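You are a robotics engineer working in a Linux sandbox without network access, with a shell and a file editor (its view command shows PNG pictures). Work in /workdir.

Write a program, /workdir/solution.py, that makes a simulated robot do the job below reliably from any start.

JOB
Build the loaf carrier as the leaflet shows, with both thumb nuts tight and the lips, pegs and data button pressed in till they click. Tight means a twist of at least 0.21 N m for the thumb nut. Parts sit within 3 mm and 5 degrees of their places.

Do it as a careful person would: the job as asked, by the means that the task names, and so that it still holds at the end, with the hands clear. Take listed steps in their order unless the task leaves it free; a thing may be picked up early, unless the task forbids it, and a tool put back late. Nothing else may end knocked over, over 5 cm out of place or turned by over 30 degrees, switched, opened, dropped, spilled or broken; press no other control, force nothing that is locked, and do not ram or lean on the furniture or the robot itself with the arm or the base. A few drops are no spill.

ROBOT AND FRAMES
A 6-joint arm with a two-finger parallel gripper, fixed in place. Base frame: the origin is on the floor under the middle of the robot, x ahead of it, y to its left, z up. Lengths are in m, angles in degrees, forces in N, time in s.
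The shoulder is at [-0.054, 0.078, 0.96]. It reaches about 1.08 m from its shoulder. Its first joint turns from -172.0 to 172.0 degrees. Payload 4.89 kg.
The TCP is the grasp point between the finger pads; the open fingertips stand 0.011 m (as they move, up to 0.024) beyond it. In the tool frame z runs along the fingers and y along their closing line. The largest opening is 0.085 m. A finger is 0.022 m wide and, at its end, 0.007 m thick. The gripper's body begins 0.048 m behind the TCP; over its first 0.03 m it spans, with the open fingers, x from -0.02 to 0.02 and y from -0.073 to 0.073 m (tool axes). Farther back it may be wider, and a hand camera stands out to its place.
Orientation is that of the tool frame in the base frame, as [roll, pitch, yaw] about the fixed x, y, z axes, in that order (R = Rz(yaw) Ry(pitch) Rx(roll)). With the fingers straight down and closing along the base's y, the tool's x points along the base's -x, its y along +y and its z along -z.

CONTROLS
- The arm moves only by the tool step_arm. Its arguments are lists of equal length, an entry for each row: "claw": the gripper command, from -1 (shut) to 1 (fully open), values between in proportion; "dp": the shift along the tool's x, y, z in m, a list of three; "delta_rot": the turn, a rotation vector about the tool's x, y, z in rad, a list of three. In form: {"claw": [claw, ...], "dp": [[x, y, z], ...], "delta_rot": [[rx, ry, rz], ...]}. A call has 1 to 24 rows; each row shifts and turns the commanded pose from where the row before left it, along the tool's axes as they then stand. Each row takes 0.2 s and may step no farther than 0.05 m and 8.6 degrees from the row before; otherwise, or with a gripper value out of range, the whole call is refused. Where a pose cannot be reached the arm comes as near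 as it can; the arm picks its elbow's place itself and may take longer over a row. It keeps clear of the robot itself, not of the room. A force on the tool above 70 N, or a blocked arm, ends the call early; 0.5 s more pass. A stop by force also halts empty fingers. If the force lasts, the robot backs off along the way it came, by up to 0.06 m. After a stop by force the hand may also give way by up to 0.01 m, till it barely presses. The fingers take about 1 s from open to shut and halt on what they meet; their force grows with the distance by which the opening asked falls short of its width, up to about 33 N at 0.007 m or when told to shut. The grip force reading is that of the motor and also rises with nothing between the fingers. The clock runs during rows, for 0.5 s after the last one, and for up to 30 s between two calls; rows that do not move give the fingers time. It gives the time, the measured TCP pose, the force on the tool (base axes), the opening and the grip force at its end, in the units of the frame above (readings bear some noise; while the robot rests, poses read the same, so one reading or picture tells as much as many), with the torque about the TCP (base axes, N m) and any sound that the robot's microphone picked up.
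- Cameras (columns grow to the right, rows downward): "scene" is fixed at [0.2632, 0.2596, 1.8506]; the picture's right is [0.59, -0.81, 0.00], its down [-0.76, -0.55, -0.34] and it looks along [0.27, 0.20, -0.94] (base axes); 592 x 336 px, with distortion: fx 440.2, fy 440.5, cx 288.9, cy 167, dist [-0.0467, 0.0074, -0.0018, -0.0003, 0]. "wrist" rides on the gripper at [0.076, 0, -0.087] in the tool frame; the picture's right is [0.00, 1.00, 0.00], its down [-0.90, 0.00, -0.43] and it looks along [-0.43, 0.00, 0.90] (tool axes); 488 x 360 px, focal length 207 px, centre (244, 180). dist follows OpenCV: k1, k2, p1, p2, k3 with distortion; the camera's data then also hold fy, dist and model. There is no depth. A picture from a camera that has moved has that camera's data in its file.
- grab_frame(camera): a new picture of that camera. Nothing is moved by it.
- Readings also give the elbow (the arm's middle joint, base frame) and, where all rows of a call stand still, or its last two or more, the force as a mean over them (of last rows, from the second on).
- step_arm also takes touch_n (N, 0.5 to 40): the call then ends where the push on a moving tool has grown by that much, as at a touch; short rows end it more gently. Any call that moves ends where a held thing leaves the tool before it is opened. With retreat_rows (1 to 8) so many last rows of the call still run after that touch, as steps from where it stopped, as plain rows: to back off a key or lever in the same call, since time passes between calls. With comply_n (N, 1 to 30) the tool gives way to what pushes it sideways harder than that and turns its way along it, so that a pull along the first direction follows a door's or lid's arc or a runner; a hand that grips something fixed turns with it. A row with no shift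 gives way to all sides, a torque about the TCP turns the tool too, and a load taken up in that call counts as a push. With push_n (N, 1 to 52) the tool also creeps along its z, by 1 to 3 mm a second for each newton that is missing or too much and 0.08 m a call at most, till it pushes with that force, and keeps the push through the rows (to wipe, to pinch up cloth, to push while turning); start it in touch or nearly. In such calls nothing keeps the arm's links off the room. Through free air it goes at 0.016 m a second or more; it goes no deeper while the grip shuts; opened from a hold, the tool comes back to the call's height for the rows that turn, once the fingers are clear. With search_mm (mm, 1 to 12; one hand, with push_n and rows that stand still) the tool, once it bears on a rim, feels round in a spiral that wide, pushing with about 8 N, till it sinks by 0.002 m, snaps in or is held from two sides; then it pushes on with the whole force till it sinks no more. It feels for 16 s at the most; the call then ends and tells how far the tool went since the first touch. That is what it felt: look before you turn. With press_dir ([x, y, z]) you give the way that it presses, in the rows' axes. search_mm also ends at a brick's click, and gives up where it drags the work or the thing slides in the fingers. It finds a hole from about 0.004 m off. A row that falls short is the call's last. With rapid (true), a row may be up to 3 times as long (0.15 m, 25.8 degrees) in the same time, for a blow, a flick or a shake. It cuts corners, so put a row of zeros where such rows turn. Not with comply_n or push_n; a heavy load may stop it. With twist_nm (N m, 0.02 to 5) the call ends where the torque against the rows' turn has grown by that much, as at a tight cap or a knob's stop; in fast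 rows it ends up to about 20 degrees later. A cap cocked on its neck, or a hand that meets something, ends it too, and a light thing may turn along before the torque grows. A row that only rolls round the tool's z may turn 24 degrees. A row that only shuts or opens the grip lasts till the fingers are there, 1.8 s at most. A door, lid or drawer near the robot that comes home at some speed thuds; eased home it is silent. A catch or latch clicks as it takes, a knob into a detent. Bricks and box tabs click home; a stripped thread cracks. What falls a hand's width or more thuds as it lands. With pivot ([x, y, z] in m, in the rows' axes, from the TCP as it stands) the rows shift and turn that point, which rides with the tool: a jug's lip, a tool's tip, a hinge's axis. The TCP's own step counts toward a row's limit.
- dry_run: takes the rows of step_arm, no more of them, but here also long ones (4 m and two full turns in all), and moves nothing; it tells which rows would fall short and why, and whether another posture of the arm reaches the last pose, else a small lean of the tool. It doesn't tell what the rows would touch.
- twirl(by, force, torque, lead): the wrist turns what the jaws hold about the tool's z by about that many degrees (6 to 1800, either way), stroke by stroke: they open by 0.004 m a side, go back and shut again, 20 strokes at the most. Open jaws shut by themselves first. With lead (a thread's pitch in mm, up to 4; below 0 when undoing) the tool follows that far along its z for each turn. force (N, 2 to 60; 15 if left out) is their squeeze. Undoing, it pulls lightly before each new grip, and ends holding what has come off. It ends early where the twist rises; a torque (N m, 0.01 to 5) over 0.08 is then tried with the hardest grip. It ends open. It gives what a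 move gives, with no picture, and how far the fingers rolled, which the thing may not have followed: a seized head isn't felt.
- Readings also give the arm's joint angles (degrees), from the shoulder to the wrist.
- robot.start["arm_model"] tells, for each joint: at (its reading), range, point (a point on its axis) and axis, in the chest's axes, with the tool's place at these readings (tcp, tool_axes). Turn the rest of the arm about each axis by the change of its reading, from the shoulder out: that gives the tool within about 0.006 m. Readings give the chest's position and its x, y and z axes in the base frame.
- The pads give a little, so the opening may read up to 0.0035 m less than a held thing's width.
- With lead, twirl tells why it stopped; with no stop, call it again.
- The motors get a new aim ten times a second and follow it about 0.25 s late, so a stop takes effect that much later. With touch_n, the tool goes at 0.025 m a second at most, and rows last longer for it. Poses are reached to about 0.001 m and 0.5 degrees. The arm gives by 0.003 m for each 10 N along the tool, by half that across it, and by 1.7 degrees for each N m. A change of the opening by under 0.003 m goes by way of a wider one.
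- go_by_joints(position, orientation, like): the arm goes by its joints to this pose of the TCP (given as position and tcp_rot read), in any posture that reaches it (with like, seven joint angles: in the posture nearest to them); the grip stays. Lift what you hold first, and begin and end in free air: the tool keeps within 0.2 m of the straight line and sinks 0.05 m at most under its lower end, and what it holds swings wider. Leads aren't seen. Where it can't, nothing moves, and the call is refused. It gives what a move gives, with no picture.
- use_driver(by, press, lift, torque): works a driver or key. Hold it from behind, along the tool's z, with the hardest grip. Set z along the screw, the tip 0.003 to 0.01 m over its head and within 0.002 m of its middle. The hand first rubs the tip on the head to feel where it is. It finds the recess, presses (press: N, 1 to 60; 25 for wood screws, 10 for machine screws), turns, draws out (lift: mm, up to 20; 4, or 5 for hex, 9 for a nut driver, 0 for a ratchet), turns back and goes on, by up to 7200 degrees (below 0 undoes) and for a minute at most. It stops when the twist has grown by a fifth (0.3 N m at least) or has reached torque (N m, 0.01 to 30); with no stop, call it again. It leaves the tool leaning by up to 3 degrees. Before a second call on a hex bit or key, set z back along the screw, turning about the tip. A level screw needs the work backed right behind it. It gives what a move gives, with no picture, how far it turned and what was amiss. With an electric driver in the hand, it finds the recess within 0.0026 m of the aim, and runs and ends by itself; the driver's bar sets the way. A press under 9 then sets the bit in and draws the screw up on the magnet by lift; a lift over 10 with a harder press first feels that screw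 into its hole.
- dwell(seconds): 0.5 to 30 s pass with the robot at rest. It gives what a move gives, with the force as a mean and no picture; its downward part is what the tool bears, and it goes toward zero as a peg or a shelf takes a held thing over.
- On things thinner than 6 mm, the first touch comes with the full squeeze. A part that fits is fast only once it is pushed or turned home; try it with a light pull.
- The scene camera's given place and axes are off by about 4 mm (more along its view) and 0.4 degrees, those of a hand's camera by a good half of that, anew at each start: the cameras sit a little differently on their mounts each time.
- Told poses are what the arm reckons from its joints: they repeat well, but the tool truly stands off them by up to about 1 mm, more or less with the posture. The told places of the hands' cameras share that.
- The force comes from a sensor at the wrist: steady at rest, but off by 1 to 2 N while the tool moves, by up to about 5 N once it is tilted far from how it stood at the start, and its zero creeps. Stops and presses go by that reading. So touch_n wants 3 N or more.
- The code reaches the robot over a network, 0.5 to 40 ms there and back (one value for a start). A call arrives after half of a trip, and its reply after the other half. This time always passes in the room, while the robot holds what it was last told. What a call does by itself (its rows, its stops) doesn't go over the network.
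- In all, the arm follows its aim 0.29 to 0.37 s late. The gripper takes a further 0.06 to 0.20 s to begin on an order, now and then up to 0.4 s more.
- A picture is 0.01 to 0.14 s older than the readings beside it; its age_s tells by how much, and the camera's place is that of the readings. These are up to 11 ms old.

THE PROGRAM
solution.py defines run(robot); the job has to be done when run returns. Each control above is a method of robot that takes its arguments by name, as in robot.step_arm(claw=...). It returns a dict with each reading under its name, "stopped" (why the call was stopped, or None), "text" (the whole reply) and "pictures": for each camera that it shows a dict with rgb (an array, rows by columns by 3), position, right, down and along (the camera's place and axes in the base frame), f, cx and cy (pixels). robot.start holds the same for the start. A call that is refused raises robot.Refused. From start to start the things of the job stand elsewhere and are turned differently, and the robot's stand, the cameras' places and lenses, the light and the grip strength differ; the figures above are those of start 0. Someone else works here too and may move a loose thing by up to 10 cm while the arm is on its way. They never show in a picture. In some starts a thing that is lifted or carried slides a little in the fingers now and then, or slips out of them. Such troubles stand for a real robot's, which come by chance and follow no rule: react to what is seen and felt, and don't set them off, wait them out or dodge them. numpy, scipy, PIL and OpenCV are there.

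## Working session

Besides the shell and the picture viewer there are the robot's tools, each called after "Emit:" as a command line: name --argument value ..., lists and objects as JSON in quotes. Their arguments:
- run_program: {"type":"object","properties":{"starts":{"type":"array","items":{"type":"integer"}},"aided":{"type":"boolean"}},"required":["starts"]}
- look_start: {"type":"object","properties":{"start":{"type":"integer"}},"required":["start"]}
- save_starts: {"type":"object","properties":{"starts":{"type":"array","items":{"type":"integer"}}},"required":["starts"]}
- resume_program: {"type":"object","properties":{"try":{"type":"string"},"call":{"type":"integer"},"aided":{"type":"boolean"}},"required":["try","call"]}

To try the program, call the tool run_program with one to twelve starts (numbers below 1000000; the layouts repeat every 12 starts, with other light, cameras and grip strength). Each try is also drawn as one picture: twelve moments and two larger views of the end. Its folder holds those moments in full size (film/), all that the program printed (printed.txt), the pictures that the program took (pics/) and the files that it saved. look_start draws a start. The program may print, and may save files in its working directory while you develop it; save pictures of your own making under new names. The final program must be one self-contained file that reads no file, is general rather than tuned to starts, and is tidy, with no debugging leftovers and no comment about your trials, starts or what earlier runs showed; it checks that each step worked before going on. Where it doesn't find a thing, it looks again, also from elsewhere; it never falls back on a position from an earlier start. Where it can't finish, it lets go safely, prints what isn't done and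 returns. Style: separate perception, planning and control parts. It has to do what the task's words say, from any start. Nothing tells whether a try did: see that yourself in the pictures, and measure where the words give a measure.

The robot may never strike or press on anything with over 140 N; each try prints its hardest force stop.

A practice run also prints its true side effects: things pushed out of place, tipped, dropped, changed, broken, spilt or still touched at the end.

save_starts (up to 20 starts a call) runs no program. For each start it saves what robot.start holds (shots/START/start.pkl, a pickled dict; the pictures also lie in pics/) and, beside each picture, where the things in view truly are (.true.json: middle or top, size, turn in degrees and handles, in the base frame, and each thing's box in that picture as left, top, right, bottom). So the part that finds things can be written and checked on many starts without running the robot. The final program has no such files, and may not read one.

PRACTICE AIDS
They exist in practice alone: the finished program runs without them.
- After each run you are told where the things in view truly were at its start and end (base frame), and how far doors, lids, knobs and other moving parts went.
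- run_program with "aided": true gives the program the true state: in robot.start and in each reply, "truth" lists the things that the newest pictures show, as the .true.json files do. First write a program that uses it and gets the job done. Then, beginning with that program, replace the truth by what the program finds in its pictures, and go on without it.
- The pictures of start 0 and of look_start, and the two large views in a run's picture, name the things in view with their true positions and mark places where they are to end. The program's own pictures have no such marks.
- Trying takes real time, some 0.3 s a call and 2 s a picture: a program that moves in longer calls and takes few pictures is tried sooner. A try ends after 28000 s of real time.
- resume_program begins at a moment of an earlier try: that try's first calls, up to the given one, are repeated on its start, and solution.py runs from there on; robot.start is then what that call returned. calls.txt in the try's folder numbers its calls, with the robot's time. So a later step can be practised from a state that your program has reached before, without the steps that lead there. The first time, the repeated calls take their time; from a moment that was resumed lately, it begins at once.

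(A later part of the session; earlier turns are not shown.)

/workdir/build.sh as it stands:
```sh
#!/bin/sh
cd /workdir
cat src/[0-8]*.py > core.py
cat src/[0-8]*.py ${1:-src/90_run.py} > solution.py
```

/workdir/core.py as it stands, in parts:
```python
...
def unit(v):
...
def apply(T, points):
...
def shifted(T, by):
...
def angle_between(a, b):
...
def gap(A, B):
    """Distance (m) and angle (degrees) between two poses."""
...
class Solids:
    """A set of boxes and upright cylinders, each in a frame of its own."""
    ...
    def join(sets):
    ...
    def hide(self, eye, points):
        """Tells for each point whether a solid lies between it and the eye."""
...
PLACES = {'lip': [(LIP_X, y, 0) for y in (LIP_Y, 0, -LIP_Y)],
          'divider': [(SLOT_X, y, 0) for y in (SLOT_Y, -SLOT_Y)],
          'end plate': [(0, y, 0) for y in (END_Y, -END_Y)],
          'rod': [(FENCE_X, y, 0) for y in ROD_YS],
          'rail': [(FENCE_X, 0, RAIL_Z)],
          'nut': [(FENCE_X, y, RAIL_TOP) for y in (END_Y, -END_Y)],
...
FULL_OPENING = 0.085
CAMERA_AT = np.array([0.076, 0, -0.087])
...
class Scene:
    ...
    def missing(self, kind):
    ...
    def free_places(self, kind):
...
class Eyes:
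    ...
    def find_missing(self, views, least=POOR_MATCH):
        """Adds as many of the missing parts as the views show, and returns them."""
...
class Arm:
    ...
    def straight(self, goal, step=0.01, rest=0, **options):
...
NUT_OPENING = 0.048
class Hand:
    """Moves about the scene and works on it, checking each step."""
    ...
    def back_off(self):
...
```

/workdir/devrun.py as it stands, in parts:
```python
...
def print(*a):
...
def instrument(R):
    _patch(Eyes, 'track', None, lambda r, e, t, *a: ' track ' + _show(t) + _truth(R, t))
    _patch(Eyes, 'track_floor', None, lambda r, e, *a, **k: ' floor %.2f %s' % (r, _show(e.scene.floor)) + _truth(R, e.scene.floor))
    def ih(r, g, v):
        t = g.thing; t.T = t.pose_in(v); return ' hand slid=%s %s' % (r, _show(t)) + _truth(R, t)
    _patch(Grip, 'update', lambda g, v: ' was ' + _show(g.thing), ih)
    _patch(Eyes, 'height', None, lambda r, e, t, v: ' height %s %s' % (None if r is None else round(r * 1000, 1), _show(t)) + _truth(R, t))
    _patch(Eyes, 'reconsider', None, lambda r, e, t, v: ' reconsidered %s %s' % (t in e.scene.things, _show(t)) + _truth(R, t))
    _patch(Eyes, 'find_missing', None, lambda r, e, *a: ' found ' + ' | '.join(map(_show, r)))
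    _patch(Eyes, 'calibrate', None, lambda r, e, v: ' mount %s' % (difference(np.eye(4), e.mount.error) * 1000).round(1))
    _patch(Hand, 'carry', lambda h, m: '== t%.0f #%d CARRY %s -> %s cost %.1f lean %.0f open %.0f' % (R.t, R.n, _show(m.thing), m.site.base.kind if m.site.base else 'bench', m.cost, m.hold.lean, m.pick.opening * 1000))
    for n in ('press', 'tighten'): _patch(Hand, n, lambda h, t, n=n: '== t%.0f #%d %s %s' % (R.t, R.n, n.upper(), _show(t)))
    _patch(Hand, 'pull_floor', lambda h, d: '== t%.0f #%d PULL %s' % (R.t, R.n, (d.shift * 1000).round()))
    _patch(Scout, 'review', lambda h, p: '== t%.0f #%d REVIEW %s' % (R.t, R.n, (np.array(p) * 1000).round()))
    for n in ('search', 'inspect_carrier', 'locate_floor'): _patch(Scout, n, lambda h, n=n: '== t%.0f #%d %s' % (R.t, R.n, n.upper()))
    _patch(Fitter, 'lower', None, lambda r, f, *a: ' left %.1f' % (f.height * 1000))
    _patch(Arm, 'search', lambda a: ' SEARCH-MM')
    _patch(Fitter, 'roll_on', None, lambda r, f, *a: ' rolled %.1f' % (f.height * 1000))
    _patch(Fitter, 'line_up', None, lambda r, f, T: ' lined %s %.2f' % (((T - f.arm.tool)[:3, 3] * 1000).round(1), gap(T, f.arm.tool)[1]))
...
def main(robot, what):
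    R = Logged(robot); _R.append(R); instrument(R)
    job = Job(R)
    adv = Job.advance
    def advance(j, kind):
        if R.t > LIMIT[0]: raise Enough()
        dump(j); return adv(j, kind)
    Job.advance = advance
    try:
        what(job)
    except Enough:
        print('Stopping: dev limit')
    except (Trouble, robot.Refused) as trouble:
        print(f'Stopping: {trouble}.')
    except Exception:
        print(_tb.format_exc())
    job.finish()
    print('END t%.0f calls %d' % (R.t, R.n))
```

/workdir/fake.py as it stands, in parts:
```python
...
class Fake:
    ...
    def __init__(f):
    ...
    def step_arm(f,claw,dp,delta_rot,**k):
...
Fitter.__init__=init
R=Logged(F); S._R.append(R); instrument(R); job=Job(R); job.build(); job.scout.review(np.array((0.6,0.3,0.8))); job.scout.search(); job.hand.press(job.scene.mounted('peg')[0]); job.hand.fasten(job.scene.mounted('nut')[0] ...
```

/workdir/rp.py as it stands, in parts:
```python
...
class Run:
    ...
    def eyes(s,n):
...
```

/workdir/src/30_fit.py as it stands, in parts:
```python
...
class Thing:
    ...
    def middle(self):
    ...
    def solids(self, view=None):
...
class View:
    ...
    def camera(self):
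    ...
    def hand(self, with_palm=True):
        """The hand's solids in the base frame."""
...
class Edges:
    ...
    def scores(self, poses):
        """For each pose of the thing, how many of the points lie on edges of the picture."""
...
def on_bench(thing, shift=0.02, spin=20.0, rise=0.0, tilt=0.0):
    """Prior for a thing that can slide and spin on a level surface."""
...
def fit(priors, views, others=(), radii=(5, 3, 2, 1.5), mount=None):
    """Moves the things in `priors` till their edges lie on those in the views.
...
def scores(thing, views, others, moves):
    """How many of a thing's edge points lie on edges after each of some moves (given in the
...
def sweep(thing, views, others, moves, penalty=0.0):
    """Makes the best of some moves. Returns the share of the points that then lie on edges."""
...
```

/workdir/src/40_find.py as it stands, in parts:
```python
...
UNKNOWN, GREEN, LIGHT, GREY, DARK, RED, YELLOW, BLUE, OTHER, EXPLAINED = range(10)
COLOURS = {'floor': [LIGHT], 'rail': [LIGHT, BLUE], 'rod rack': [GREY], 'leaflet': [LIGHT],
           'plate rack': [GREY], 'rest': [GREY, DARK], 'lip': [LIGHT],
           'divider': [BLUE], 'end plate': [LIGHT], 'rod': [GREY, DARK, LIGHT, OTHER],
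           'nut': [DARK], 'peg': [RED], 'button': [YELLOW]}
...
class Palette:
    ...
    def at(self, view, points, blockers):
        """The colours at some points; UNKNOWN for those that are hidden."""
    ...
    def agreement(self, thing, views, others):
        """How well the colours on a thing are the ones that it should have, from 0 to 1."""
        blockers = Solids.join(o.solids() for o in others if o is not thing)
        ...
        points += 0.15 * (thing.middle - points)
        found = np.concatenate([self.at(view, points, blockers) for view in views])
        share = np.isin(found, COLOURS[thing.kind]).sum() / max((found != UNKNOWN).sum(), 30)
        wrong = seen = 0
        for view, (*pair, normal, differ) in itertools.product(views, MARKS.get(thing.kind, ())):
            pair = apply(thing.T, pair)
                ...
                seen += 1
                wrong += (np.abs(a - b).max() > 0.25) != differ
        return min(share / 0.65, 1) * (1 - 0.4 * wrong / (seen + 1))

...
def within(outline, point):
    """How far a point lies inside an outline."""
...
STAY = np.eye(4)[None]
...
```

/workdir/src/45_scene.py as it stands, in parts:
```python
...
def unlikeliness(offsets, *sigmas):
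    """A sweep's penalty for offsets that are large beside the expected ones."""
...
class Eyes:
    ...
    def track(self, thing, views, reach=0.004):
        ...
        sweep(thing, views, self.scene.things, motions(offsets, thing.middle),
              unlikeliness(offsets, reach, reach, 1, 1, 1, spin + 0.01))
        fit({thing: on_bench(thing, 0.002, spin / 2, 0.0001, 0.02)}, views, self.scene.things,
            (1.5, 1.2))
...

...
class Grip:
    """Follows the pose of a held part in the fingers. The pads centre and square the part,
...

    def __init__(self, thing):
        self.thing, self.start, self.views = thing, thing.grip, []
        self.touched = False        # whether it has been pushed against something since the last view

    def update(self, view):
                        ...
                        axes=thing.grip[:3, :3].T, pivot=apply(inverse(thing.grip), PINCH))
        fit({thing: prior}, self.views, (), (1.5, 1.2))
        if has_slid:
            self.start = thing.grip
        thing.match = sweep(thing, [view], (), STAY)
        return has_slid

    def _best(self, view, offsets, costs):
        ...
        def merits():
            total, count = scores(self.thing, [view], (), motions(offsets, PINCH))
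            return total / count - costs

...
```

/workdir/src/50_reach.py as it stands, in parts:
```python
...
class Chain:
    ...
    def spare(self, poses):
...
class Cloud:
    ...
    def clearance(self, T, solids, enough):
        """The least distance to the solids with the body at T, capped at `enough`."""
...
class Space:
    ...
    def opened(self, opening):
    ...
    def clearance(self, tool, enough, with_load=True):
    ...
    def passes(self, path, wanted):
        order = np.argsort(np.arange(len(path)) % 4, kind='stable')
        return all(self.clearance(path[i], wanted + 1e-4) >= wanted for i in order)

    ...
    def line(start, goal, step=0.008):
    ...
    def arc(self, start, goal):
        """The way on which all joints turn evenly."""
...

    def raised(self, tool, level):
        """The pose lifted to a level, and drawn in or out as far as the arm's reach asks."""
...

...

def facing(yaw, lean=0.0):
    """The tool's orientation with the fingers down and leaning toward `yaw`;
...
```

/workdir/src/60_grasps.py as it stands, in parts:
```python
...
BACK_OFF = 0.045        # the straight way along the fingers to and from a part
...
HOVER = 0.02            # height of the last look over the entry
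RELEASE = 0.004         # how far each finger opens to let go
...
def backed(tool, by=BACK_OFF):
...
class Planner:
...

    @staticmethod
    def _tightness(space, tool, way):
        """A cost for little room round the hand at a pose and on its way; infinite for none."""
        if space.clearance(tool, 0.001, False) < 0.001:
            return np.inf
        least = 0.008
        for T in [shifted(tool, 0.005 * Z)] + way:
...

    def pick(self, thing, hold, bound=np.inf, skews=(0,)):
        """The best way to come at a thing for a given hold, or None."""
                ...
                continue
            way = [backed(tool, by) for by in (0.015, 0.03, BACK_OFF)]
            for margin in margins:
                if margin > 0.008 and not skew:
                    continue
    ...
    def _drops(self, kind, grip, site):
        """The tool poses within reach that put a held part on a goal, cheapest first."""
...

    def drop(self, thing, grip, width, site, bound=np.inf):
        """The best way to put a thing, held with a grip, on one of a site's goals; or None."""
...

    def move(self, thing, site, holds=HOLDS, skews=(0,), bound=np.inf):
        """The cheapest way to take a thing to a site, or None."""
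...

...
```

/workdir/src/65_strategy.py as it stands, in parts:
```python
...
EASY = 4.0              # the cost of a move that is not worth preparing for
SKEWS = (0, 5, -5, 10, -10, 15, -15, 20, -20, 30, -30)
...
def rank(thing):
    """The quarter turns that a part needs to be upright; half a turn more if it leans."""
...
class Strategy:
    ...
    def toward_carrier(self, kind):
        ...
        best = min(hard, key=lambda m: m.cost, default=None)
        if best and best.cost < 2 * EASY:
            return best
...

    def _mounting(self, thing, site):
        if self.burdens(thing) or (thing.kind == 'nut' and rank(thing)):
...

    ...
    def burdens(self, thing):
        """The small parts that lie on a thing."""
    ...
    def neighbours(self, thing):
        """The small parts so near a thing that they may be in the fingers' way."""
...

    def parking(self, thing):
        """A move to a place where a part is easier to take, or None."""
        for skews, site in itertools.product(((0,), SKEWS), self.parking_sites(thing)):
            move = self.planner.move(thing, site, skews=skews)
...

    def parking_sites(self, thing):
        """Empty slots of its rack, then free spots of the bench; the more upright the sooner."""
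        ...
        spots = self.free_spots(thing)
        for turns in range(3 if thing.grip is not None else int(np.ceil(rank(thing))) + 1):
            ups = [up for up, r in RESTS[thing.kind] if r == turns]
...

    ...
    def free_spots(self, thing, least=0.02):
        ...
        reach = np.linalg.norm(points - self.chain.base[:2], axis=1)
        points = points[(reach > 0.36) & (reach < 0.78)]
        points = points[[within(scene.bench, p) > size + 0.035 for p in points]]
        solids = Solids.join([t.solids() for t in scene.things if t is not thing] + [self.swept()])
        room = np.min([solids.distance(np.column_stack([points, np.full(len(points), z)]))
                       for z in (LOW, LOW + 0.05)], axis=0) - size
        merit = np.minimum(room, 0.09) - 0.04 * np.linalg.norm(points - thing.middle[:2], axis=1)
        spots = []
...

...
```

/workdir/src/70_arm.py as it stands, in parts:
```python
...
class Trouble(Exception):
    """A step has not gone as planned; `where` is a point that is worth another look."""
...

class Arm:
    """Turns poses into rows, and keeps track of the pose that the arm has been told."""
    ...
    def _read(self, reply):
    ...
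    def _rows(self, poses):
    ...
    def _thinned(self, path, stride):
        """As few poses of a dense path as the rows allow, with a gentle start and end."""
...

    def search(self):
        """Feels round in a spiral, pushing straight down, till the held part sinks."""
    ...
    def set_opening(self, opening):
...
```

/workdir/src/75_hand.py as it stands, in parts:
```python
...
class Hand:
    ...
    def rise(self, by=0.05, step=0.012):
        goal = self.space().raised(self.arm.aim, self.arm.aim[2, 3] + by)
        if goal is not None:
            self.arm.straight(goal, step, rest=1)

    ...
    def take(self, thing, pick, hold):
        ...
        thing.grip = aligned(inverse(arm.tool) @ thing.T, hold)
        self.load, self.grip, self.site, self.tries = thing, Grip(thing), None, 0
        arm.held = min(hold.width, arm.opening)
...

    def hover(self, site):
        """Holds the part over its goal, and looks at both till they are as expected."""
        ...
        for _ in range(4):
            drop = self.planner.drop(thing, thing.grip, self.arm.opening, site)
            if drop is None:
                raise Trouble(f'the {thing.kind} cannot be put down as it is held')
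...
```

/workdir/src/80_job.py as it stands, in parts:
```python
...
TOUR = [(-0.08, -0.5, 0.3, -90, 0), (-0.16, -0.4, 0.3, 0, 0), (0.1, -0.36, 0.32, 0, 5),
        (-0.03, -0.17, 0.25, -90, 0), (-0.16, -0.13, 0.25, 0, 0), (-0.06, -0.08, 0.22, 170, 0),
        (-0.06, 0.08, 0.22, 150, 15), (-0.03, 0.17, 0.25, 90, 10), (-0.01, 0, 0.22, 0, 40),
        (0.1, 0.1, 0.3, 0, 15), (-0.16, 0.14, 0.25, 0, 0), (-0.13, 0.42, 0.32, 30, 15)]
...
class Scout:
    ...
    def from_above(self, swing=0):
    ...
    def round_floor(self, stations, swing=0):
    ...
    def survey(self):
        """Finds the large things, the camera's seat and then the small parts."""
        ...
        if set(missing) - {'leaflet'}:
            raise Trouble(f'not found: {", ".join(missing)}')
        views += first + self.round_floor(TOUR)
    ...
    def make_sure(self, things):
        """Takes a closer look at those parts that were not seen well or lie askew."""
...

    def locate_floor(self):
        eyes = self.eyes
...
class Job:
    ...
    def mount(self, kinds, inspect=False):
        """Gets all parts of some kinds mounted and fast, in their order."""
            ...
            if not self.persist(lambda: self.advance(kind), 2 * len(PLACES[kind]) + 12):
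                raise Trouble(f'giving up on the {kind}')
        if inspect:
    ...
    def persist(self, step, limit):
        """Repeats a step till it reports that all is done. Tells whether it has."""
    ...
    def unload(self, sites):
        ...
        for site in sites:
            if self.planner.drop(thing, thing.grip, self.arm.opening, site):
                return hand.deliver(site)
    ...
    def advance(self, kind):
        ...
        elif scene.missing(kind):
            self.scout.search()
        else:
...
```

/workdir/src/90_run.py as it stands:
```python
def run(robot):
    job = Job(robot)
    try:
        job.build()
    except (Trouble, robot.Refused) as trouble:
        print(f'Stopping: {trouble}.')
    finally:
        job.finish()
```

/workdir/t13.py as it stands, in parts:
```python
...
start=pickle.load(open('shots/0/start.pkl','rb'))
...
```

View /workdir/v/a.png

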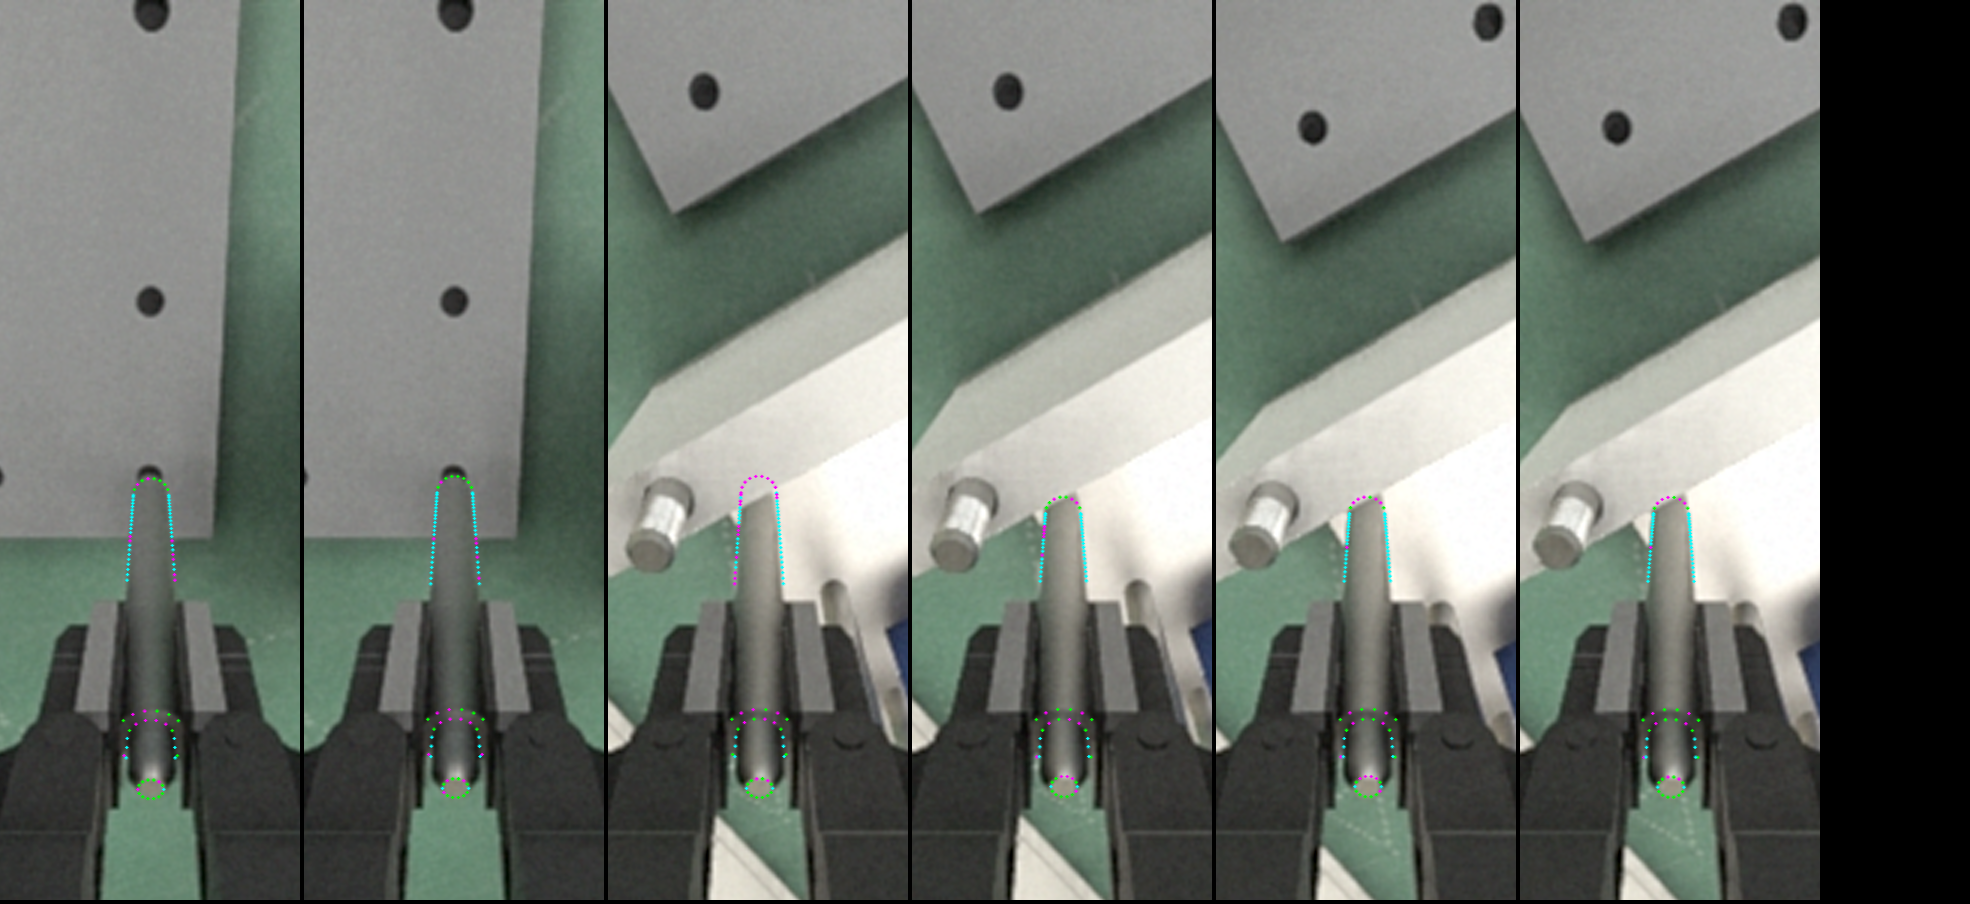

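```bash
cd /workdir && cat > ed.py <<'E'
def sub(f,a,b,n=1):
    f='src/'+f if f[0].isdigit() else f
    s=open(f).read(); assert s.count(a)>=1,(f,a); open(f,'w').write(s.replace(a,b) if n==0 else s.replace(a,b,n))
def between(f,a,b,new):
    f='src/'+f; s=open(f).read(); i=s.index(a); j=s.index(b,i); open(f,'w').write(s[:i]+new+s[j:])
E
python - <<'E'
from ed import *
between('40_find.py',"        found = np.concatenate([self.at(view, points, blockers)","        wrong = seen = 0",'''        right = shown = 0
        for view in views:
            found = self.at(view, points, blockers)
            in_shade = LIGHT in COLOURS[thing.kind] and angle_between(view.eye - thing.middle, Z) > 50
            right += np.isin(found, COLOURS[thing.kind] + [GREY] * in_shade).sum()
            shown += (found != UNKNOWN).sum()
''')
sub('40_find.py','return min(share / 0.65, 1) *','return min(right / max(shown, 30) / 0.65, 1) *')
sub('45_scene.py','unlikeliness(offsets, reach, reach, 1, 1, 1, spin + 0.01))','unlikeliness(offsets, reach / 3, reach / 3, 1, 1, 1, spin + 0.01))')
sub('45_scene.py','on_bench(thing, 0.002, spin / 2','on_bench(thing, reach / 4, spin / 2')
sub('45_scene.py','''    def __init__(self, thing):
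        self.thing, self.start, self.views = thing, thing.grip, []''','''    def __init__(self, thing, others):
        self.thing, self.others, self.start, self.views = thing, others, thing.grip, []''')
sub('45_scene.py','fit({thing: prior}, self.views, (), (1.5, 1.2))','fit({thing: prior}, self.views, self.others, (1.5, 1.2))')
sub('45_scene.py','thing.match = sweep(thing, [view], (), STAY)','thing.match = sweep(thing, [view], self.others, STAY)')
sub('45_scene.py','scores(self.thing, [view], (), motions','scores(self.thing, [view], self.others, motions')
sub('75_hand.py','self.load, self.grip, self.site, self.tries = thing, Grip(thing), None, 0','self.load, self.grip, self.site, self.tries = thing, Grip(thing, self.scene.things), None, 0')
between('50_reach.py','    def raised(self, tool, level):','def facing(','''    def climb(self, tool, height=0.42, step=0.007):
        """Poses upward from a pose, each drawn in or out as far as the arm's reach asks."""
        inward = unit((self.chain.base - tool[:3, 3]) * (1, 1, 0))
        draws, path = np.r_[0:0.3:0.003, 0:-0.2:-0.003], [tool]
        least = min(0.012, self.chain.spare(tool)[0]) - 1e-6
        for rise in np.arange(step, height + step / 2, step):
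            poses = np.tile(tool, (len(draws), 1, 1))
            poses[:, :3, 3] += rise * Z + draws[:, None] * inward
            poses = poses[self.chain.spare(poses) > least]
            if not len(poses) or gap(poses[0], path[-1])[0] > 0.04:
                break
            path.append(poses[0])
        return path

    def route(self, start, goal):
        """Poses from start to goal: up, across and down again, no higher than need be.
        None if there is no way."""
        near_ends = [min(0.005, self.clearance(T, 0.006) - 0.001) for T in (start, goal)]
        distance, angle = gap(start, goal)
        if distance < 0.07 and angle < 40 and self.passes(self.line(start, goal), min(near_ends)):
            return self.line(start, goal)
        up, down = climbs = self.climb(start), self.climb(goal)
        rooms = [list(itertools.takewhile(near.__le__, (self.clearance(T, 0.05) for T in path)))
                 for path, near in zip(climbs, map(float, near_ends))]
        for wanted in (0.04, 0.025, 0.012):
            stops = [[i for i in range(0, len(room), 4) if room[i] >= wanted] for room in rooms]
            for i, j in sorted(itertools.product(*stops), key=sum):
                across = self.arc(up[i], down[j])
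                if self.passes(across, wanted):
                    return up[1:i + 1] + across + down[:j][::-1]
        return None


''')
sub('50_reach.py','''        order = np.argsort(np.arange(len(path)) % 4, kind='stable')''','''        order = np.argsort((np.arange(len(path)) + 4) % 8, kind='stable')''')
sub('75_hand.py','''        goal = self.space().raised(self.arm.aim, self.arm.aim[2, 3] + by)
        if goal is not None:
            self.arm.straight(goal, step, rest=1)''','''        self.arm.straight(self.space().climb(self.arm.aim, by)[-1], step, rest=1)''')
# sight and slack
sub('60_grasps.py','''    def pick(self, thing, hold''','''    @staticmethod
    def _blindness(space, tool, point):
        """A cost for a pose from which other things hide a point from the camera."""
        return float(space.solids.hide(apply(tool, CAMERA_AT), np.array([point]))[0])

    def pick(self, thing, hold''')
sub('60_grasps.py','''            way = [backed(tool, by) for by in (0.015, 0.03, BACK_OFF)]
            for margin in margins:''','''            way = [backed(tool, by) for by in (0.015, 0.03, BACK_OFF)]
            costs[i] += self._blindness(shut, way[-1], thing.middle)
            for margin in margins:''')
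between('60_grasps.py','    def drop(self, thing, grip','    def move(self','''    def drop(self, thing, grip, width, site, bound=np.inf, slack=0.0):
        """The best way to put a thing, held with a grip, on one of a site's goals; or None.
        The hand may be short of room below it by a slack."""
        shut, best = self.space(width, without=[thing]), None
        space = shut.opened(min(width + 2 * RELEASE, FULL_OPENING))
        for tool, option in self._drops(thing.kind, grip, site):
            if option.cost >= bound:
                break
            tool = shifted(tool, slack * Z)
            if shut.clearance(tool, 0.001) >= 0.001:
                down = [shifted(tool, h * Z) for h in np.arange(site.entry + HOVER, 0.01, -0.03)]
                cost = option.cost + self._blindness(shut, down[0], (down[0] @ grip)[:3, 3])
                cost += self._tightness(space, tool, [backed(tool, 0.02), backed(tool)] + down)
                if cost < bound:
                    bound, best = cost, option._replace(cost=cost)
        return best

''')
sub('75_hand.py','''            drop = self.planner.drop(thing, thing.grip, self.arm.opening, site)
''','''            drop = self.way_down(site)
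''')
sub('75_hand.py','''    def hover(self, site):''','''    def way_down(self, site):
        """How the part, as it is held now, can be put on one of a site's goals; or None."""
        return self.planner.drop(self.load, self.load.grip, self.arm.opening, site, slack=0.002)

    def hover(self, site):''')
sub('80_job.py','if self.planner.drop(thing, thing.grip, self.arm.opening, site):','if hand.way_down(site):')
between('65_strategy.py',"        points = points[(reach > 0.36)","        solids = Solids.join([t.solids() for t in scene.things",'''        edge = np.array([within(scene.bench, p) for p in points])
        usable = (reach > 0.36) & (reach < 0.78) & (edge > size + 0.035)
        points, edge = points[usable], edge[usable]
''')
sub('65_strategy.py',"        merit = np.minimum(room, 0.09) - 0.04 * np.linalg.norm(points - thing.middle[:2], axis=1)","""        merit = (np.minimum(room, 0.07) + 0.3 * np.minimum(edge, 0.25)
                 - 0.04 * np.linalg.norm(points - thing.middle[:2], axis=1))""")
E
./build.sh devrun.py; (python t13.py 12 13 14 15 16 17 > /tmp/a.txt & python t13.py 18 19 20 21 22 23 > /tmp/b.txt; wait); cat /tmp/a.txt /tmp/b.txt | python -c "
import sys
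for l in sys.stdin:
    p=l.strip().split(' | '); print(p[0][:6],' | '.join(x for x in p if '>' in x or 'STUCK' in x or 'NO' in x or '(' in x or (' c' in x and 'DRAG' not in x and float(x.split(' c')[1].split()[0])>4)))"; time python fake.py 14 | tail -2
```

```text
12 9s  
13 19s lip>bench c9.2 l35 | NOPARK | end>plate rack c4.8 l55 | peg>bench c7.6 l90 | peg c7.4 l45
14 13s 14 13s lip c5.1 l0 | lip c6.7 l35 | lip>bench c12.8 l25
15 7s  
16 8s  end>plate rack c4.9 l55
17 8s  
18 10s lip c11.6 l35 | end>plate rack c11.4 l55 | nut>bench c0.6 l7
19 8s  nut>bench c3.4 l0
20 13s nut>bench c0.0 l0 | nut>bench c10.5 l150 | end>plate rack c9.1 l55 | nut>bench c1.5 l25
21 29s lip c5.3 l25 | NOPARK | peg>rod rack c7.7 l70 | nut>bench c1.5 l15
22 9s  lip c4.1 l0 | nut>bench c0.1 l0
23 7s  nut>bench c0.0 l0
#447 The loaf carrier is built.
real	0m22.389s
user	0m22.377s
sys	0m0.092s
```

```bash
cd /workdir && python - <<'E'
from ed import *
between('65_strategy.py',"        if best and best.cost < 2 * EASY:","    def _mounting(",'''        if best and best.cost < 1.5 * EASY:
            return best
        in_the_way = (other for thing in things for other in self.burdens(thing) or self.neighbours(thing))
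        rightings = (self.parking(thing, upright=True) for thing in things if rank(thing))
        moves = itertools.chain(map(self.parking, in_the_way), rightings, [best], map(self.parking, things))
        return next(filter(None, moves), None)

''')
sub('65_strategy.py','''    def parking(self, thing):
        """A move to a place where a part is easier to take, or None."""
        for skews, site in itertools.product(((0,), SKEWS), self.parking_sites(thing)):''','''    def parking(self, thing, upright=False):
        """A move to a place where a part is easier to take, or None."""
        sites = self.parking_sites(thing, 0 if upright else int(np.ceil(rank(thing))))
        for skews, site in itertools.product(((0,), SKEWS), sites):''')
sub('65_strategy.py','def parking_sites(self, thing):','def parking_sites(self, thing, most_turns=2):')
sub('65_strategy.py','for turns in range(3 if thing.grip is not None else int(np.ceil(rank(thing))) + 1):','for turns in range(most_turns + 1):')
between('80_job.py','    def search(self):','    def locate_floor','''    def search(self, kind):
        """Looks all over the bench, from other sides each time, till no part of a kind is missing."""
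        for swing in (0, 50, -50):
            views = self.round_floor(TOUR, swing) + self.from_above(swing)
            self.make_sure(self.eyes.find_missing(views))
            if not self.scene.missing(kind):
                return
        raise Impasse(f'a {kind} is nowhere to be seen')

''')
sub('80_job.py','self.scout.search()','self.scout.search(kind)')
sub('80_job.py',"raise Trouble(f'giving up on the {kind}')","raise Impasse(f'the {kind} could not be mounted')")
sub('80_job.py',"raise Trouble(f'not found: ","raise Impasse(f'not found: ")
sub('70_arm.py','''class Arm:''','''class Impasse(Exception):
    """The job cannot be finished."""


class Arm:''')
sub('90_run.py','except (Trouble, robot.Refused)','except (Impasse, Trouble, robot.Refused)')
sub('devrun.py','except (Trouble, robot.Refused)','except (Impasse, Trouble, robot.Refused)')
sub('devrun.py',"lambda h, n=n: '== t%.0f #%d %s'","lambda h, *a, n=n: '== t%.0f #%d %s'")
sub('fake.py','job.scout.search()',"job.scout.search('peg')")
E
cat > x3.py <<'E'
# forced drops
LIMIT[:]=[2100,30]
def run(robot):
    rng=np.random.default_rng(int(robot.start['pictures']['wrist']['rgb'].sum()))
    plan=list(PLAN); job=[None]
    follow=Arm.follow
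    def f(arm,path):
        t=job[0].hand.load
        if t is None or t.kind not in plan or len(path)<15: return follow(arm,path)
        plan.remove(t.kind)
        rows=arm._thinned(path,0.045); k=int(rng.integers(2,min(len(rows),21)+1)); rows=(rows+rows[-1:]*3)[:k+2]
        a=arm._rows(rows); a['claw'][-3:]=[float(np.clip(2*(arm.opening+0.02)/FULL_OPENING-1,-1,1))]*3
        arm._read(arm.robot.step_arm(**a)); arm.aim=rows[-1]
        print('== DROPPED',t.kind,(rows[-1][:3,3]*1000).round(),k,len(rows))
        arm.run([arm.aim]*5)
    Arm.follow=f
    def tighten(h,nut): nut.fast=True; nut.place=shifted(nut.place,0.0*Z); h.arm.set_opening(NUT_OPENING); h.back_off()
    Hand.tighten=tighten
    def what(j):
        job[0]=j; j.scout.survey()
        for kind in PLACES:
            try: j.mount([kind],inspect=kind=='rod')
            except Impasse as e:
                print('Stopping: skip',e)
                if kind in('end plate','rail'): return
                for p in j.scene.free_places(kind): PLACES[kind].remove(next(q for q in PLACES[kind] if np.allclose(q,p[:3,3])))
            if kind=='lip': j.persist(j.bring_floor_near,6)
    main(robot,what)
PLAN=['lip','divider','rod','rod','nut','button','peg','peg']
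E
cat devrun.py x3.py > /tmp/r.py; ./build.sh devrun.py; python t13.py 13 21 | tr '|' '\n' | grep -E "peg|NO|STUCK"; python fake.py 21 | tail -1; ./build.sh /tmp/r.py; cp -r src src_bak2
```

```text
 NOPARK 
 peg c0.0 l0 
 peg>rod rack c17.6 l70 
 peg c0.0 l0
 NOPARK 
 peg>rod rack c7.7 l70 
 peg c0.0 l0 
 peg c0.0 l0
#450 The loaf carrier is built.
```

```bash
cd /workdir && python - <<'E'
from ed import *
sub('65_strategy.py','itertools.product(((0,), SKEWS), sites)','itertools.product([(0,)] + [SKEWS] * (not upright), sites)')
E
./build.sh devrun.py; python t13.py 13 | tr '|' '\n' | grep -E "peg|NO|STUCK"; ./build.sh /tmp/r.py
```

```text
 NOPARK 
 peg c0.0 l0 
 peg>bench c7.6 l90 
 peg>rod rack c7.4 l45 
 peg c0.0 l0
```

Emit:
run_program --starts '[12,15,19,23]' --aided true

```text
start 12: the program ran to its end; ended at 1539 s after 842 calls; force stops 0; side effects: none; picture: runs/022_start12/film.png
truly, at the start (base frame, m): carrier floor middle [0.656, 0.44, 0.819], turned -89.0 degrees; end plate middle [0.66, 0.81, 0.802], turned -90.0 degrees; divider middle [0.49, 0.81, 0.787], turned -90.0 degrees; end plate middle [0.66, 0.73, 0.802], turned -90.0 degrees; divider middle [0.49, 0.73, 0.787], turned -90.0 degrees; fence rod middle [0.615, 0.138, 0.814], turned -90.0 degrees; fence rod middle [0.615, 0.08, 0.814], turned -90.0 degrees; fence rod middle [0.615, 0.022, 0.814], turned -90.0 degrees; fence rod middle [0.675, 0.138, 0.814], turned -90.0 degrees; fence rod middle [0.675, 0.08, 0.814], turned -90.0 degrees; fence rod middle [0.675, 0.022, 0.814], turned -90.0 degrees; top rail middle [0.455, 0.425, 0.756], turned -90.0 degrees; lip strip middle [0.399, 0.695, 0.748], turned -87.0 degrees; lip strip middle [0.486,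 0.655, 0.748], turned 2.0 degrees; lip strip middle [0.52, 0.299, 0.748], turned 75.0 degrees; thumb nut middle [0.419, 0.415, 0.749], turned -143.0 degrees
truly, at the end (base frame, m): carrier floor middle [0.644, 0.432, 0.819], turned -86.0 degrees; end plate middle [0.632, 0.628, 0.815], turned -87.0 degrees; divider middle [0.644, 0.368, 0.788], turned 94.0 degrees; end plate middle [0.658, 0.236, 0.815], turned -87.0 degrees; divider middle [0.52, 0.628, 0.754], turned 19.0 degrees; fence rod middle [0.684, 0.531, 0.815], turned -60.0 degrees; fence rod middle [0.712, 0.558, 0.761], turned -59.0 degrees; fence rod middle [0.669, 0.523, 0.763], turned 8.0 degrees; fence rod middle [0.697, 0.339, 0.815], turned -71.0 degrees; fence rod middle [0.693, 0.403, 0.815], turned -72.0 degrees; fence rod middle [0.688, 0.467, 0.815], turned -41.0 degrees; top rail middle [0.455, 0.425, 0.756], turned -90.0 degrees; lip strip middle [0.587, 0.428, 0.765], turned -86.0 degrees; lip strip middle [0.596, 0.301, 0.765], turned 94.0 degrees; lip strip middle [0.579, 0.556, 0.765], turned 94.0 degrees; lifting peg middle [0.609, 0.198, 0.758], turned 140.0 degrees
#44 Setback: a part has slipped in the fingers.
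#128 Setback: a part has slipped in the fingers.
#164 Setback: no way to take a divider.
#176 Setback: no way to take a divider.
#188 Setback: no way to take a divider.
#200 Setback: no way to take a divider.
#212 Setback: no way to take a divider.
#224 Setback: no way to take a divider.
#236 Setback: no way to take a divider.
#248 Setback: no way to take a divider.
#260 Setback: no way to take a divider.
#272 Setback: no way to take a divider.
#284 Setback: no way to take a divider.
#296 Setback: no way to take a divider.
#308 Setback: no way to take a divider.
#320 Setback: no way to take a divider.
#320 Stopping: skip the divider could not be mounted
#353 Setback: the floor is not where it was.
#368 Setback: the floor is not where it was.
#440 Setback: the end plate does not go in.
#500 Setback: a part has slipped in the fingers.
#522 Setback: a part has slipped in the fingers.
#553 Setback: the rod meets something too early.
#572 Setback: the rod meets something too early.
#607 Setback: the rod meets something too early.
#624 Setback: the rod meets something too early.
#659 Setback: the rod meets something too early.
#676 Setback: the rod meets something too early.
#711 Setback: the rod meets something too early.
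#728 Setback: the rod meets something too early.
#763 Setback: the rod meets something too early.
#840 Setback: the rod does not look as expected.
#840 Stopping: dev limit
#842 Not mounted and fast: 2 x rod, 1 x rail, 2 x nut, 1 x button, 2 x peg.
#842 END t1539 calls 842

start 15: the program ran to its end; ended at 1434 s after 773 calls; force stops 0; side effects: wc rod1 on the floor; picture: runs/022_start15/film.png
truly, at the start (base frame, m): carrier floor middle [0.714, 0.358, 0.819], turned -89.0 degrees; end plate middle [0.71, 0.76, 0.802], turned -90.0 degrees; divider middle [0.54, 0.76, 0.787], turned -90.0 degrees; end plate middle [0.71, 0.68, 0.802], turned -90.0 degrees; divider middle [0.54, 0.68, 0.787], turned -90.0 degrees; fence rod middle [0.665, 0.088, 0.814], turned -90.0 degrees; fence rod middle [0.665, 0.03, 0.814], turned -90.0 degrees; fence rod middle [0.665, -0.028, 0.814], turned -90.0 degrees; fence rod middle [0.725, 0.088, 0.814], turned -90.0 degrees; fence rod middle [0.725, 0.03, 0.814], turned -90.0 degrees; fence rod middle [0.725, -0.028, 0.814], turned -90.0 degrees; top rail middle [0.505, 0.375, 0.756], turned -90.0 degrees; lip strip middle [0.582, 0.521, 0.748], turned -112.0 degrees; lip strip middle [0.814, 0.224, 0.748], turned -91.0 degrees; lip strip middle [0.579, -0.127, 0.748], turned -38.0 degrees; thumb nut middle [0.544, 0.042, 0.765], turned -18.0 degrees
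truly, at the end (base frame, m): carrier floor middle [0.709, 0.358, 0.819], turned -87.0 degrees; end plate middle [0.699, 0.554, 0.815], turned -87.0 degrees; divider middle [0.708, 0.293, 0.788], turned 93.0 degrees; end plate middle [0.719, 0.163, 0.815], turned -87.0 degrees; divider middle [0.701, 0.421, 0.788], turned 93.0 degrees; fence rod middle [0.75, 0.456, 0.815], turned -73.0 degrees; fence rod middle [0.865, 0.377, 0.746], turned -174.0 degrees; fence rod middle [0.759, 0.264, 0.815], turned -87.0 degrees; fence rod middle [0.756, 0.328, 0.815], turned -57.0 degrees; fence rod middle [0.753, 0.392, 0.815], turned -57.0 degrees; top rail middle [0.754, 0.36, 0.877], turned -87.0 degrees; lip strip middle [0.645, 0.483, 0.765], turned -87.0 degrees; lip strip middle [0.652, 0.355, 0.765], turned -87.0 degrees; lip strip middle [0.658, 0.227, 0.765], turned 93.0 degrees; thumb nut middle [0.764, 0.164, 0.898], turned -102.0 degrees; lifting peg middle [0.814, -0.037, 0.758], turned 92.0 degrees
#45 Setback: a part has slipped in the fingers.
#75 Setback: the lip is not seen as it was put.
#133 Setback: the lip does not look as expected.
#142 Setback: the lip does not look as expected.
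#151 Setback: the lip does not look as expected.
#199 Setback: a part has slipped in the fingers.
#307 Setback: a part has slipped in the fingers.
#329 Setback: a part has slipped in the fingers.
#402 Setback: the rod does not look as expected.
#456 Setback: the rod is not between the fingers.
#469 Setback: the rod is not between the fingers.
#484 Setback: the rod is not between the fingers.
#497 Setback: the rod is not between the fingers.
#511 Setback: the rod is not between the fingers.
#525 Setback: the rod is not between the fingers.
#538 Setback: the rod is not between the fingers.
#547 Setback: the rod does not look as expected.
#560 Setback: the rod is not between the fingers.
#574 Setback: the rod is not between the fingers.
#588 Setback: the rod is not between the fingers.
#601 Setback: the rod is not between the fingers.
#615 Setback: the rod is not between the fingers.
#628 Setback: the rod is not between the fingers.
#642 Setback: the rod is not between the fingers.
#656 Setback: the rod is not between the fingers.
#656 Stopping: skip the rod could not be mounted
#689 Setback: a part has slipped in the fingers.
#731 Setback: the nut is not between the fingers.
#752 Setback: there is no free way.
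#754 Setback: there is no free way.
#756 Setback: a part has slipped in the fingers.
#771 Setback: the peg does not look as expected.
#771 Stopping: dev limit
#773 Not mounted and fast: 1 x nut, 1 x button, 2 x peg.
#773 END t1434 calls 773

start 19: the program ran to its end; ended at 1330 s after 683 calls; force stops 0; side effects: none; picture: runs/022_start19/film.png
truly, at the start (base frame, m): carrier floor middle [0.65, 0.375, 0.819], turned -90.0 degrees; end plate middle [0.66, 0.76, 0.802], turned -90.0 degrees; divider middle [0.49, 0.76, 0.787], turned -90.0 degrees; end plate middle [0.66, 0.68, 0.802], turned -90.0 degrees; divider middle [0.49, 0.68, 0.787], turned -90.0 degrees; fence rod middle [0.615, 0.088, 0.814], turned -90.0 degrees; fence rod middle [0.615, 0.03, 0.814], turned -90.0 degrees; fence rod middle [0.615, -0.028, 0.814], turned -90.0 degrees; fence rod middle [0.675, 0.088, 0.814], turned -90.0 degrees; fence rod middle [0.675, 0.03, 0.814], turned -90.0 degrees; fence rod middle [0.675, -0.028, 0.814], turned -90.0 degrees; top rail middle [0.455, 0.375, 0.756], turned -90.0 degrees; lip strip middle [0.532, 0.448, 0.748], turned 74.0 degrees; lip strip middle [0.406, 0.475, 0.748], turned 85.0 degrees; lip strip middle [0.529, -0.128, 0.748], turned 176.0 degrees; thumb nut middle [0.716, 0.06, 0.749], turned 133.0 degrees
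truly, at the end (base frame, m): carrier floor middle [0.649, 0.375, 0.819], turned -90.0 degrees; end plate middle [0.649, 0.571, 0.815], turned -90.0 degrees; divider middle [0.645, 0.311, 0.788], turned -90.0 degrees; end plate middle [0.649, 0.179, 0.815], turned -90.0 degrees; divider middle [0.531, 0.509, 0.745], turned 84.0 degrees; fence rod middle [0.695, 0.471, 0.815], turned -60.0 degrees; fence rod middle [0.736, -0.111, 0.746], turned 90.0 degrees; fence rod middle [0.695, 0.535, 0.815], turned -4.0 degrees; fence rod middle [0.695, 0.279, 0.815], turned -75.0 degrees; fence rod middle [0.695, 0.343, 0.815], turned -64.0 degrees; fence rod middle [0.696, 0.407, 0.815], turned -60.0 degrees; top rail middle [0.455, 0.375, 0.756], turned -90.0 degrees; lip strip middle [0.592, 0.247, 0.765], turned 90.0 degrees; lip strip middle [0.592, 0.375, 0.765], turned 90.0 degrees; lip strip middle [0.592, 0.503, 0.765], turned -90.0 degrees; thumb nut middle [0.717, 0.058, 0.749], turned 133.0 degrees
#44 Setback: a part has slipped in the fingers.
#109 Setback: a part has slipped in the fingers.
#145 Setback: the divider is not between the fingers.
#160 Setback: the divider is not between the fingers.
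#166 Setback: no way to take a divider.
#179 Setback: the divider is not between the fingers.
#194 Setback: the divider is not between the fingers.
#200 Setback: no way to take a divider.
#213 Setback: the divider is not between the fingers.
#228 Setback: the divider is not between the fingers.
#234 Setback: no way to take a divider.
#253 Setback: the divider is not between the fingers.
#274 Setback: the divider is not between the fingers.
#280 Setback: no way to take a divider.
#293 Setback: the divider is not between the fingers.
#308 Setback: the divider is not between the fingers.
#308 Stopping: skip the divider could not be mounted
#374 Setback: a part has slipped in the fingers.
#396 Setback: a part has slipped in the fingers.
#483 Setback: a part has slipped in the fingers.
#500 Setback: a part has slipped in the fingers.
#547 Setback: the rod is not between the fingers.
#555 Setback: the rod does not look as expected.
#569 Setback: the rod is not between the fingers.
#583 Setback: the rod is not between the fingers.
#597 Setback: the rod is not between the fingers.
#612 Setback: the rod is not between the fingers.
#625 Setback: the rod is not between the fingers.
#639 Setback: the rod is not between the fingers.
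#653 Setback: the rod is not between the fingers.
#667 Setback: the rod is not between the fingers.
#681 Setback: the rod is not between the fingers.
#681 Stopping: dev limit
#683 Not mounted and fast: 1 x rod, 1 x rail, 2 x nut, 1 x button, 2 x peg.
#683 END t1330 calls 683

start 23: the program ran to its end; ended at 1882 s after 1043 calls; force stops 0; side effects: none; picture: runs/022_start23/film.png
truly, at the start (base frame, m): carrier floor middle [0.636, 0.37, 0.819], turned -90.0 degrees; end plate middle [0.61, 0.81, 0.802], turned -90.0 degrees; divider middle [0.44, 0.81, 0.787], turned -90.0 degrees; end plate middle [0.61, 0.73, 0.802], turned -90.0 degrees; divider middle [0.44, 0.73, 0.787], turned -90.0 degrees; fence rod middle [0.565, 0.138, 0.814], turned -90.0 degrees; fence rod middle [0.565, 0.08, 0.814], turned -90.0 degrees; fence rod middle [0.565, 0.022, 0.814], turned -90.0 degrees; fence rod middle [0.625, 0.138, 0.814], turned -90.0 degrees; fence rod middle [0.625, 0.08, 0.814], turned -90.0 degrees; fence rod middle [0.625, 0.022, 0.814], turned -90.0 degrees; top rail middle [0.405, 0.425, 0.756], turned -90.0 degrees; lip strip middle [0.502, 0.565, 0.748], turned 94.0 degrees; lip strip middle [0.464, 0.477, 0.748], turned -93.0 degrees; lip strip middle [0.531, 0.272, 0.748], turned -98.0 degrees; thumb nut middle [0.53, 0.377, 0.749], turned -157.0 degrees
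truly, at the end (base frame, m): carrier floor middle [0.635, 0.37, 0.819], turned -90.0 degrees; end plate middle [0.635, 0.174, 0.815], turned -90.0 degrees; divider middle [0.631, 0.306, 0.788], turned -90.0 degrees; end plate middle [0.636, 0.566, 0.815], turned -90.0 degrees; divider middle [0.631, 0.434, 0.788], turned 90.0 degrees; fence rod middle [0.682, 0.466, 0.815], turned -60.0 degrees; fence rod middle [0.744, 0.297, 0.746], turned 175.0 degrees; fence rod middle [0.774, 0.422, 0.746], turned 173.0 degrees; fence rod middle [0.681, 0.274, 0.815], turned -135.0 degrees; fence rod middle [0.681, 0.337, 0.815], turned -75.0 degrees; fence rod middle [0.681, 0.401, 0.815], turned -45.0 degrees; top rail middle [0.682, 0.369, 0.877], turned -90.0 degrees; lip strip middle [0.578, 0.37, 0.765], turned 90.0 degrees; lip strip middle [0.579, 0.498, 0.765], turned -90.0 degrees; lip strip middle [0.578, 0.242, 0.765], turned 89.0 degrees; thumb nut middle [0.682, 0.566, 0.898], turned 115.0 degrees
#133 Setback: a part has slipped in the fingers.
#187 Setback: a part has slipped in the fingers.
#232 Setback: a part has slipped in the fingers.
#351 Setback: a part has slipped in the fingers.
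#373 Setback: a part has slipped in the fingers.
#452 Setback: the rod does not look as expected.
#466 Setback: the rod does not look as expected.
#479 Setback: the rod is not between the fingers.
#492 Setback: the rod is not between the fingers.
#507 Setback: the rod is not between the fingers.
#520 Setback: the rod is not between the fingers.
#534 Setback: the rod is not between the fingers.
#549 Setback: the rod is not between the fingers.
#562 Setback: the rod is not between the fingers.
#576 Setback: the rod is not between the fingers.
#591 Setback: the rod is not between the fingers.
#604 Setback: the rod is not between the fingers.
#618 Setback: the rod is not between the fingers.
#632 Setback: the rod is not between the fingers.
#646 Setback: the rod is not between the fingers.
#659 Setback: the rod is not between the fingers.
#673 Setback: the rod is not between the fingers.
#687 Setback: the rod is not between the fingers.
#687 Stopping: skip the rod could not be mounted
#730 Setback: the nut does not look as expected.
#778 Setback: a part has slipped in the fingers.
#802 Setback: the button does not click.
#848 Setback: the button does not click.
#894 Setback: the button does not click.
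#940 Setback: the button does not click.
#986 Setback: the button does not click.
#1032 Setback: the button does not click.
#1032 Stopping: dev limit
#1043 Not mounted and fast: 1 x button, 2 x peg.
#1043 END t1882 calls 1043
```

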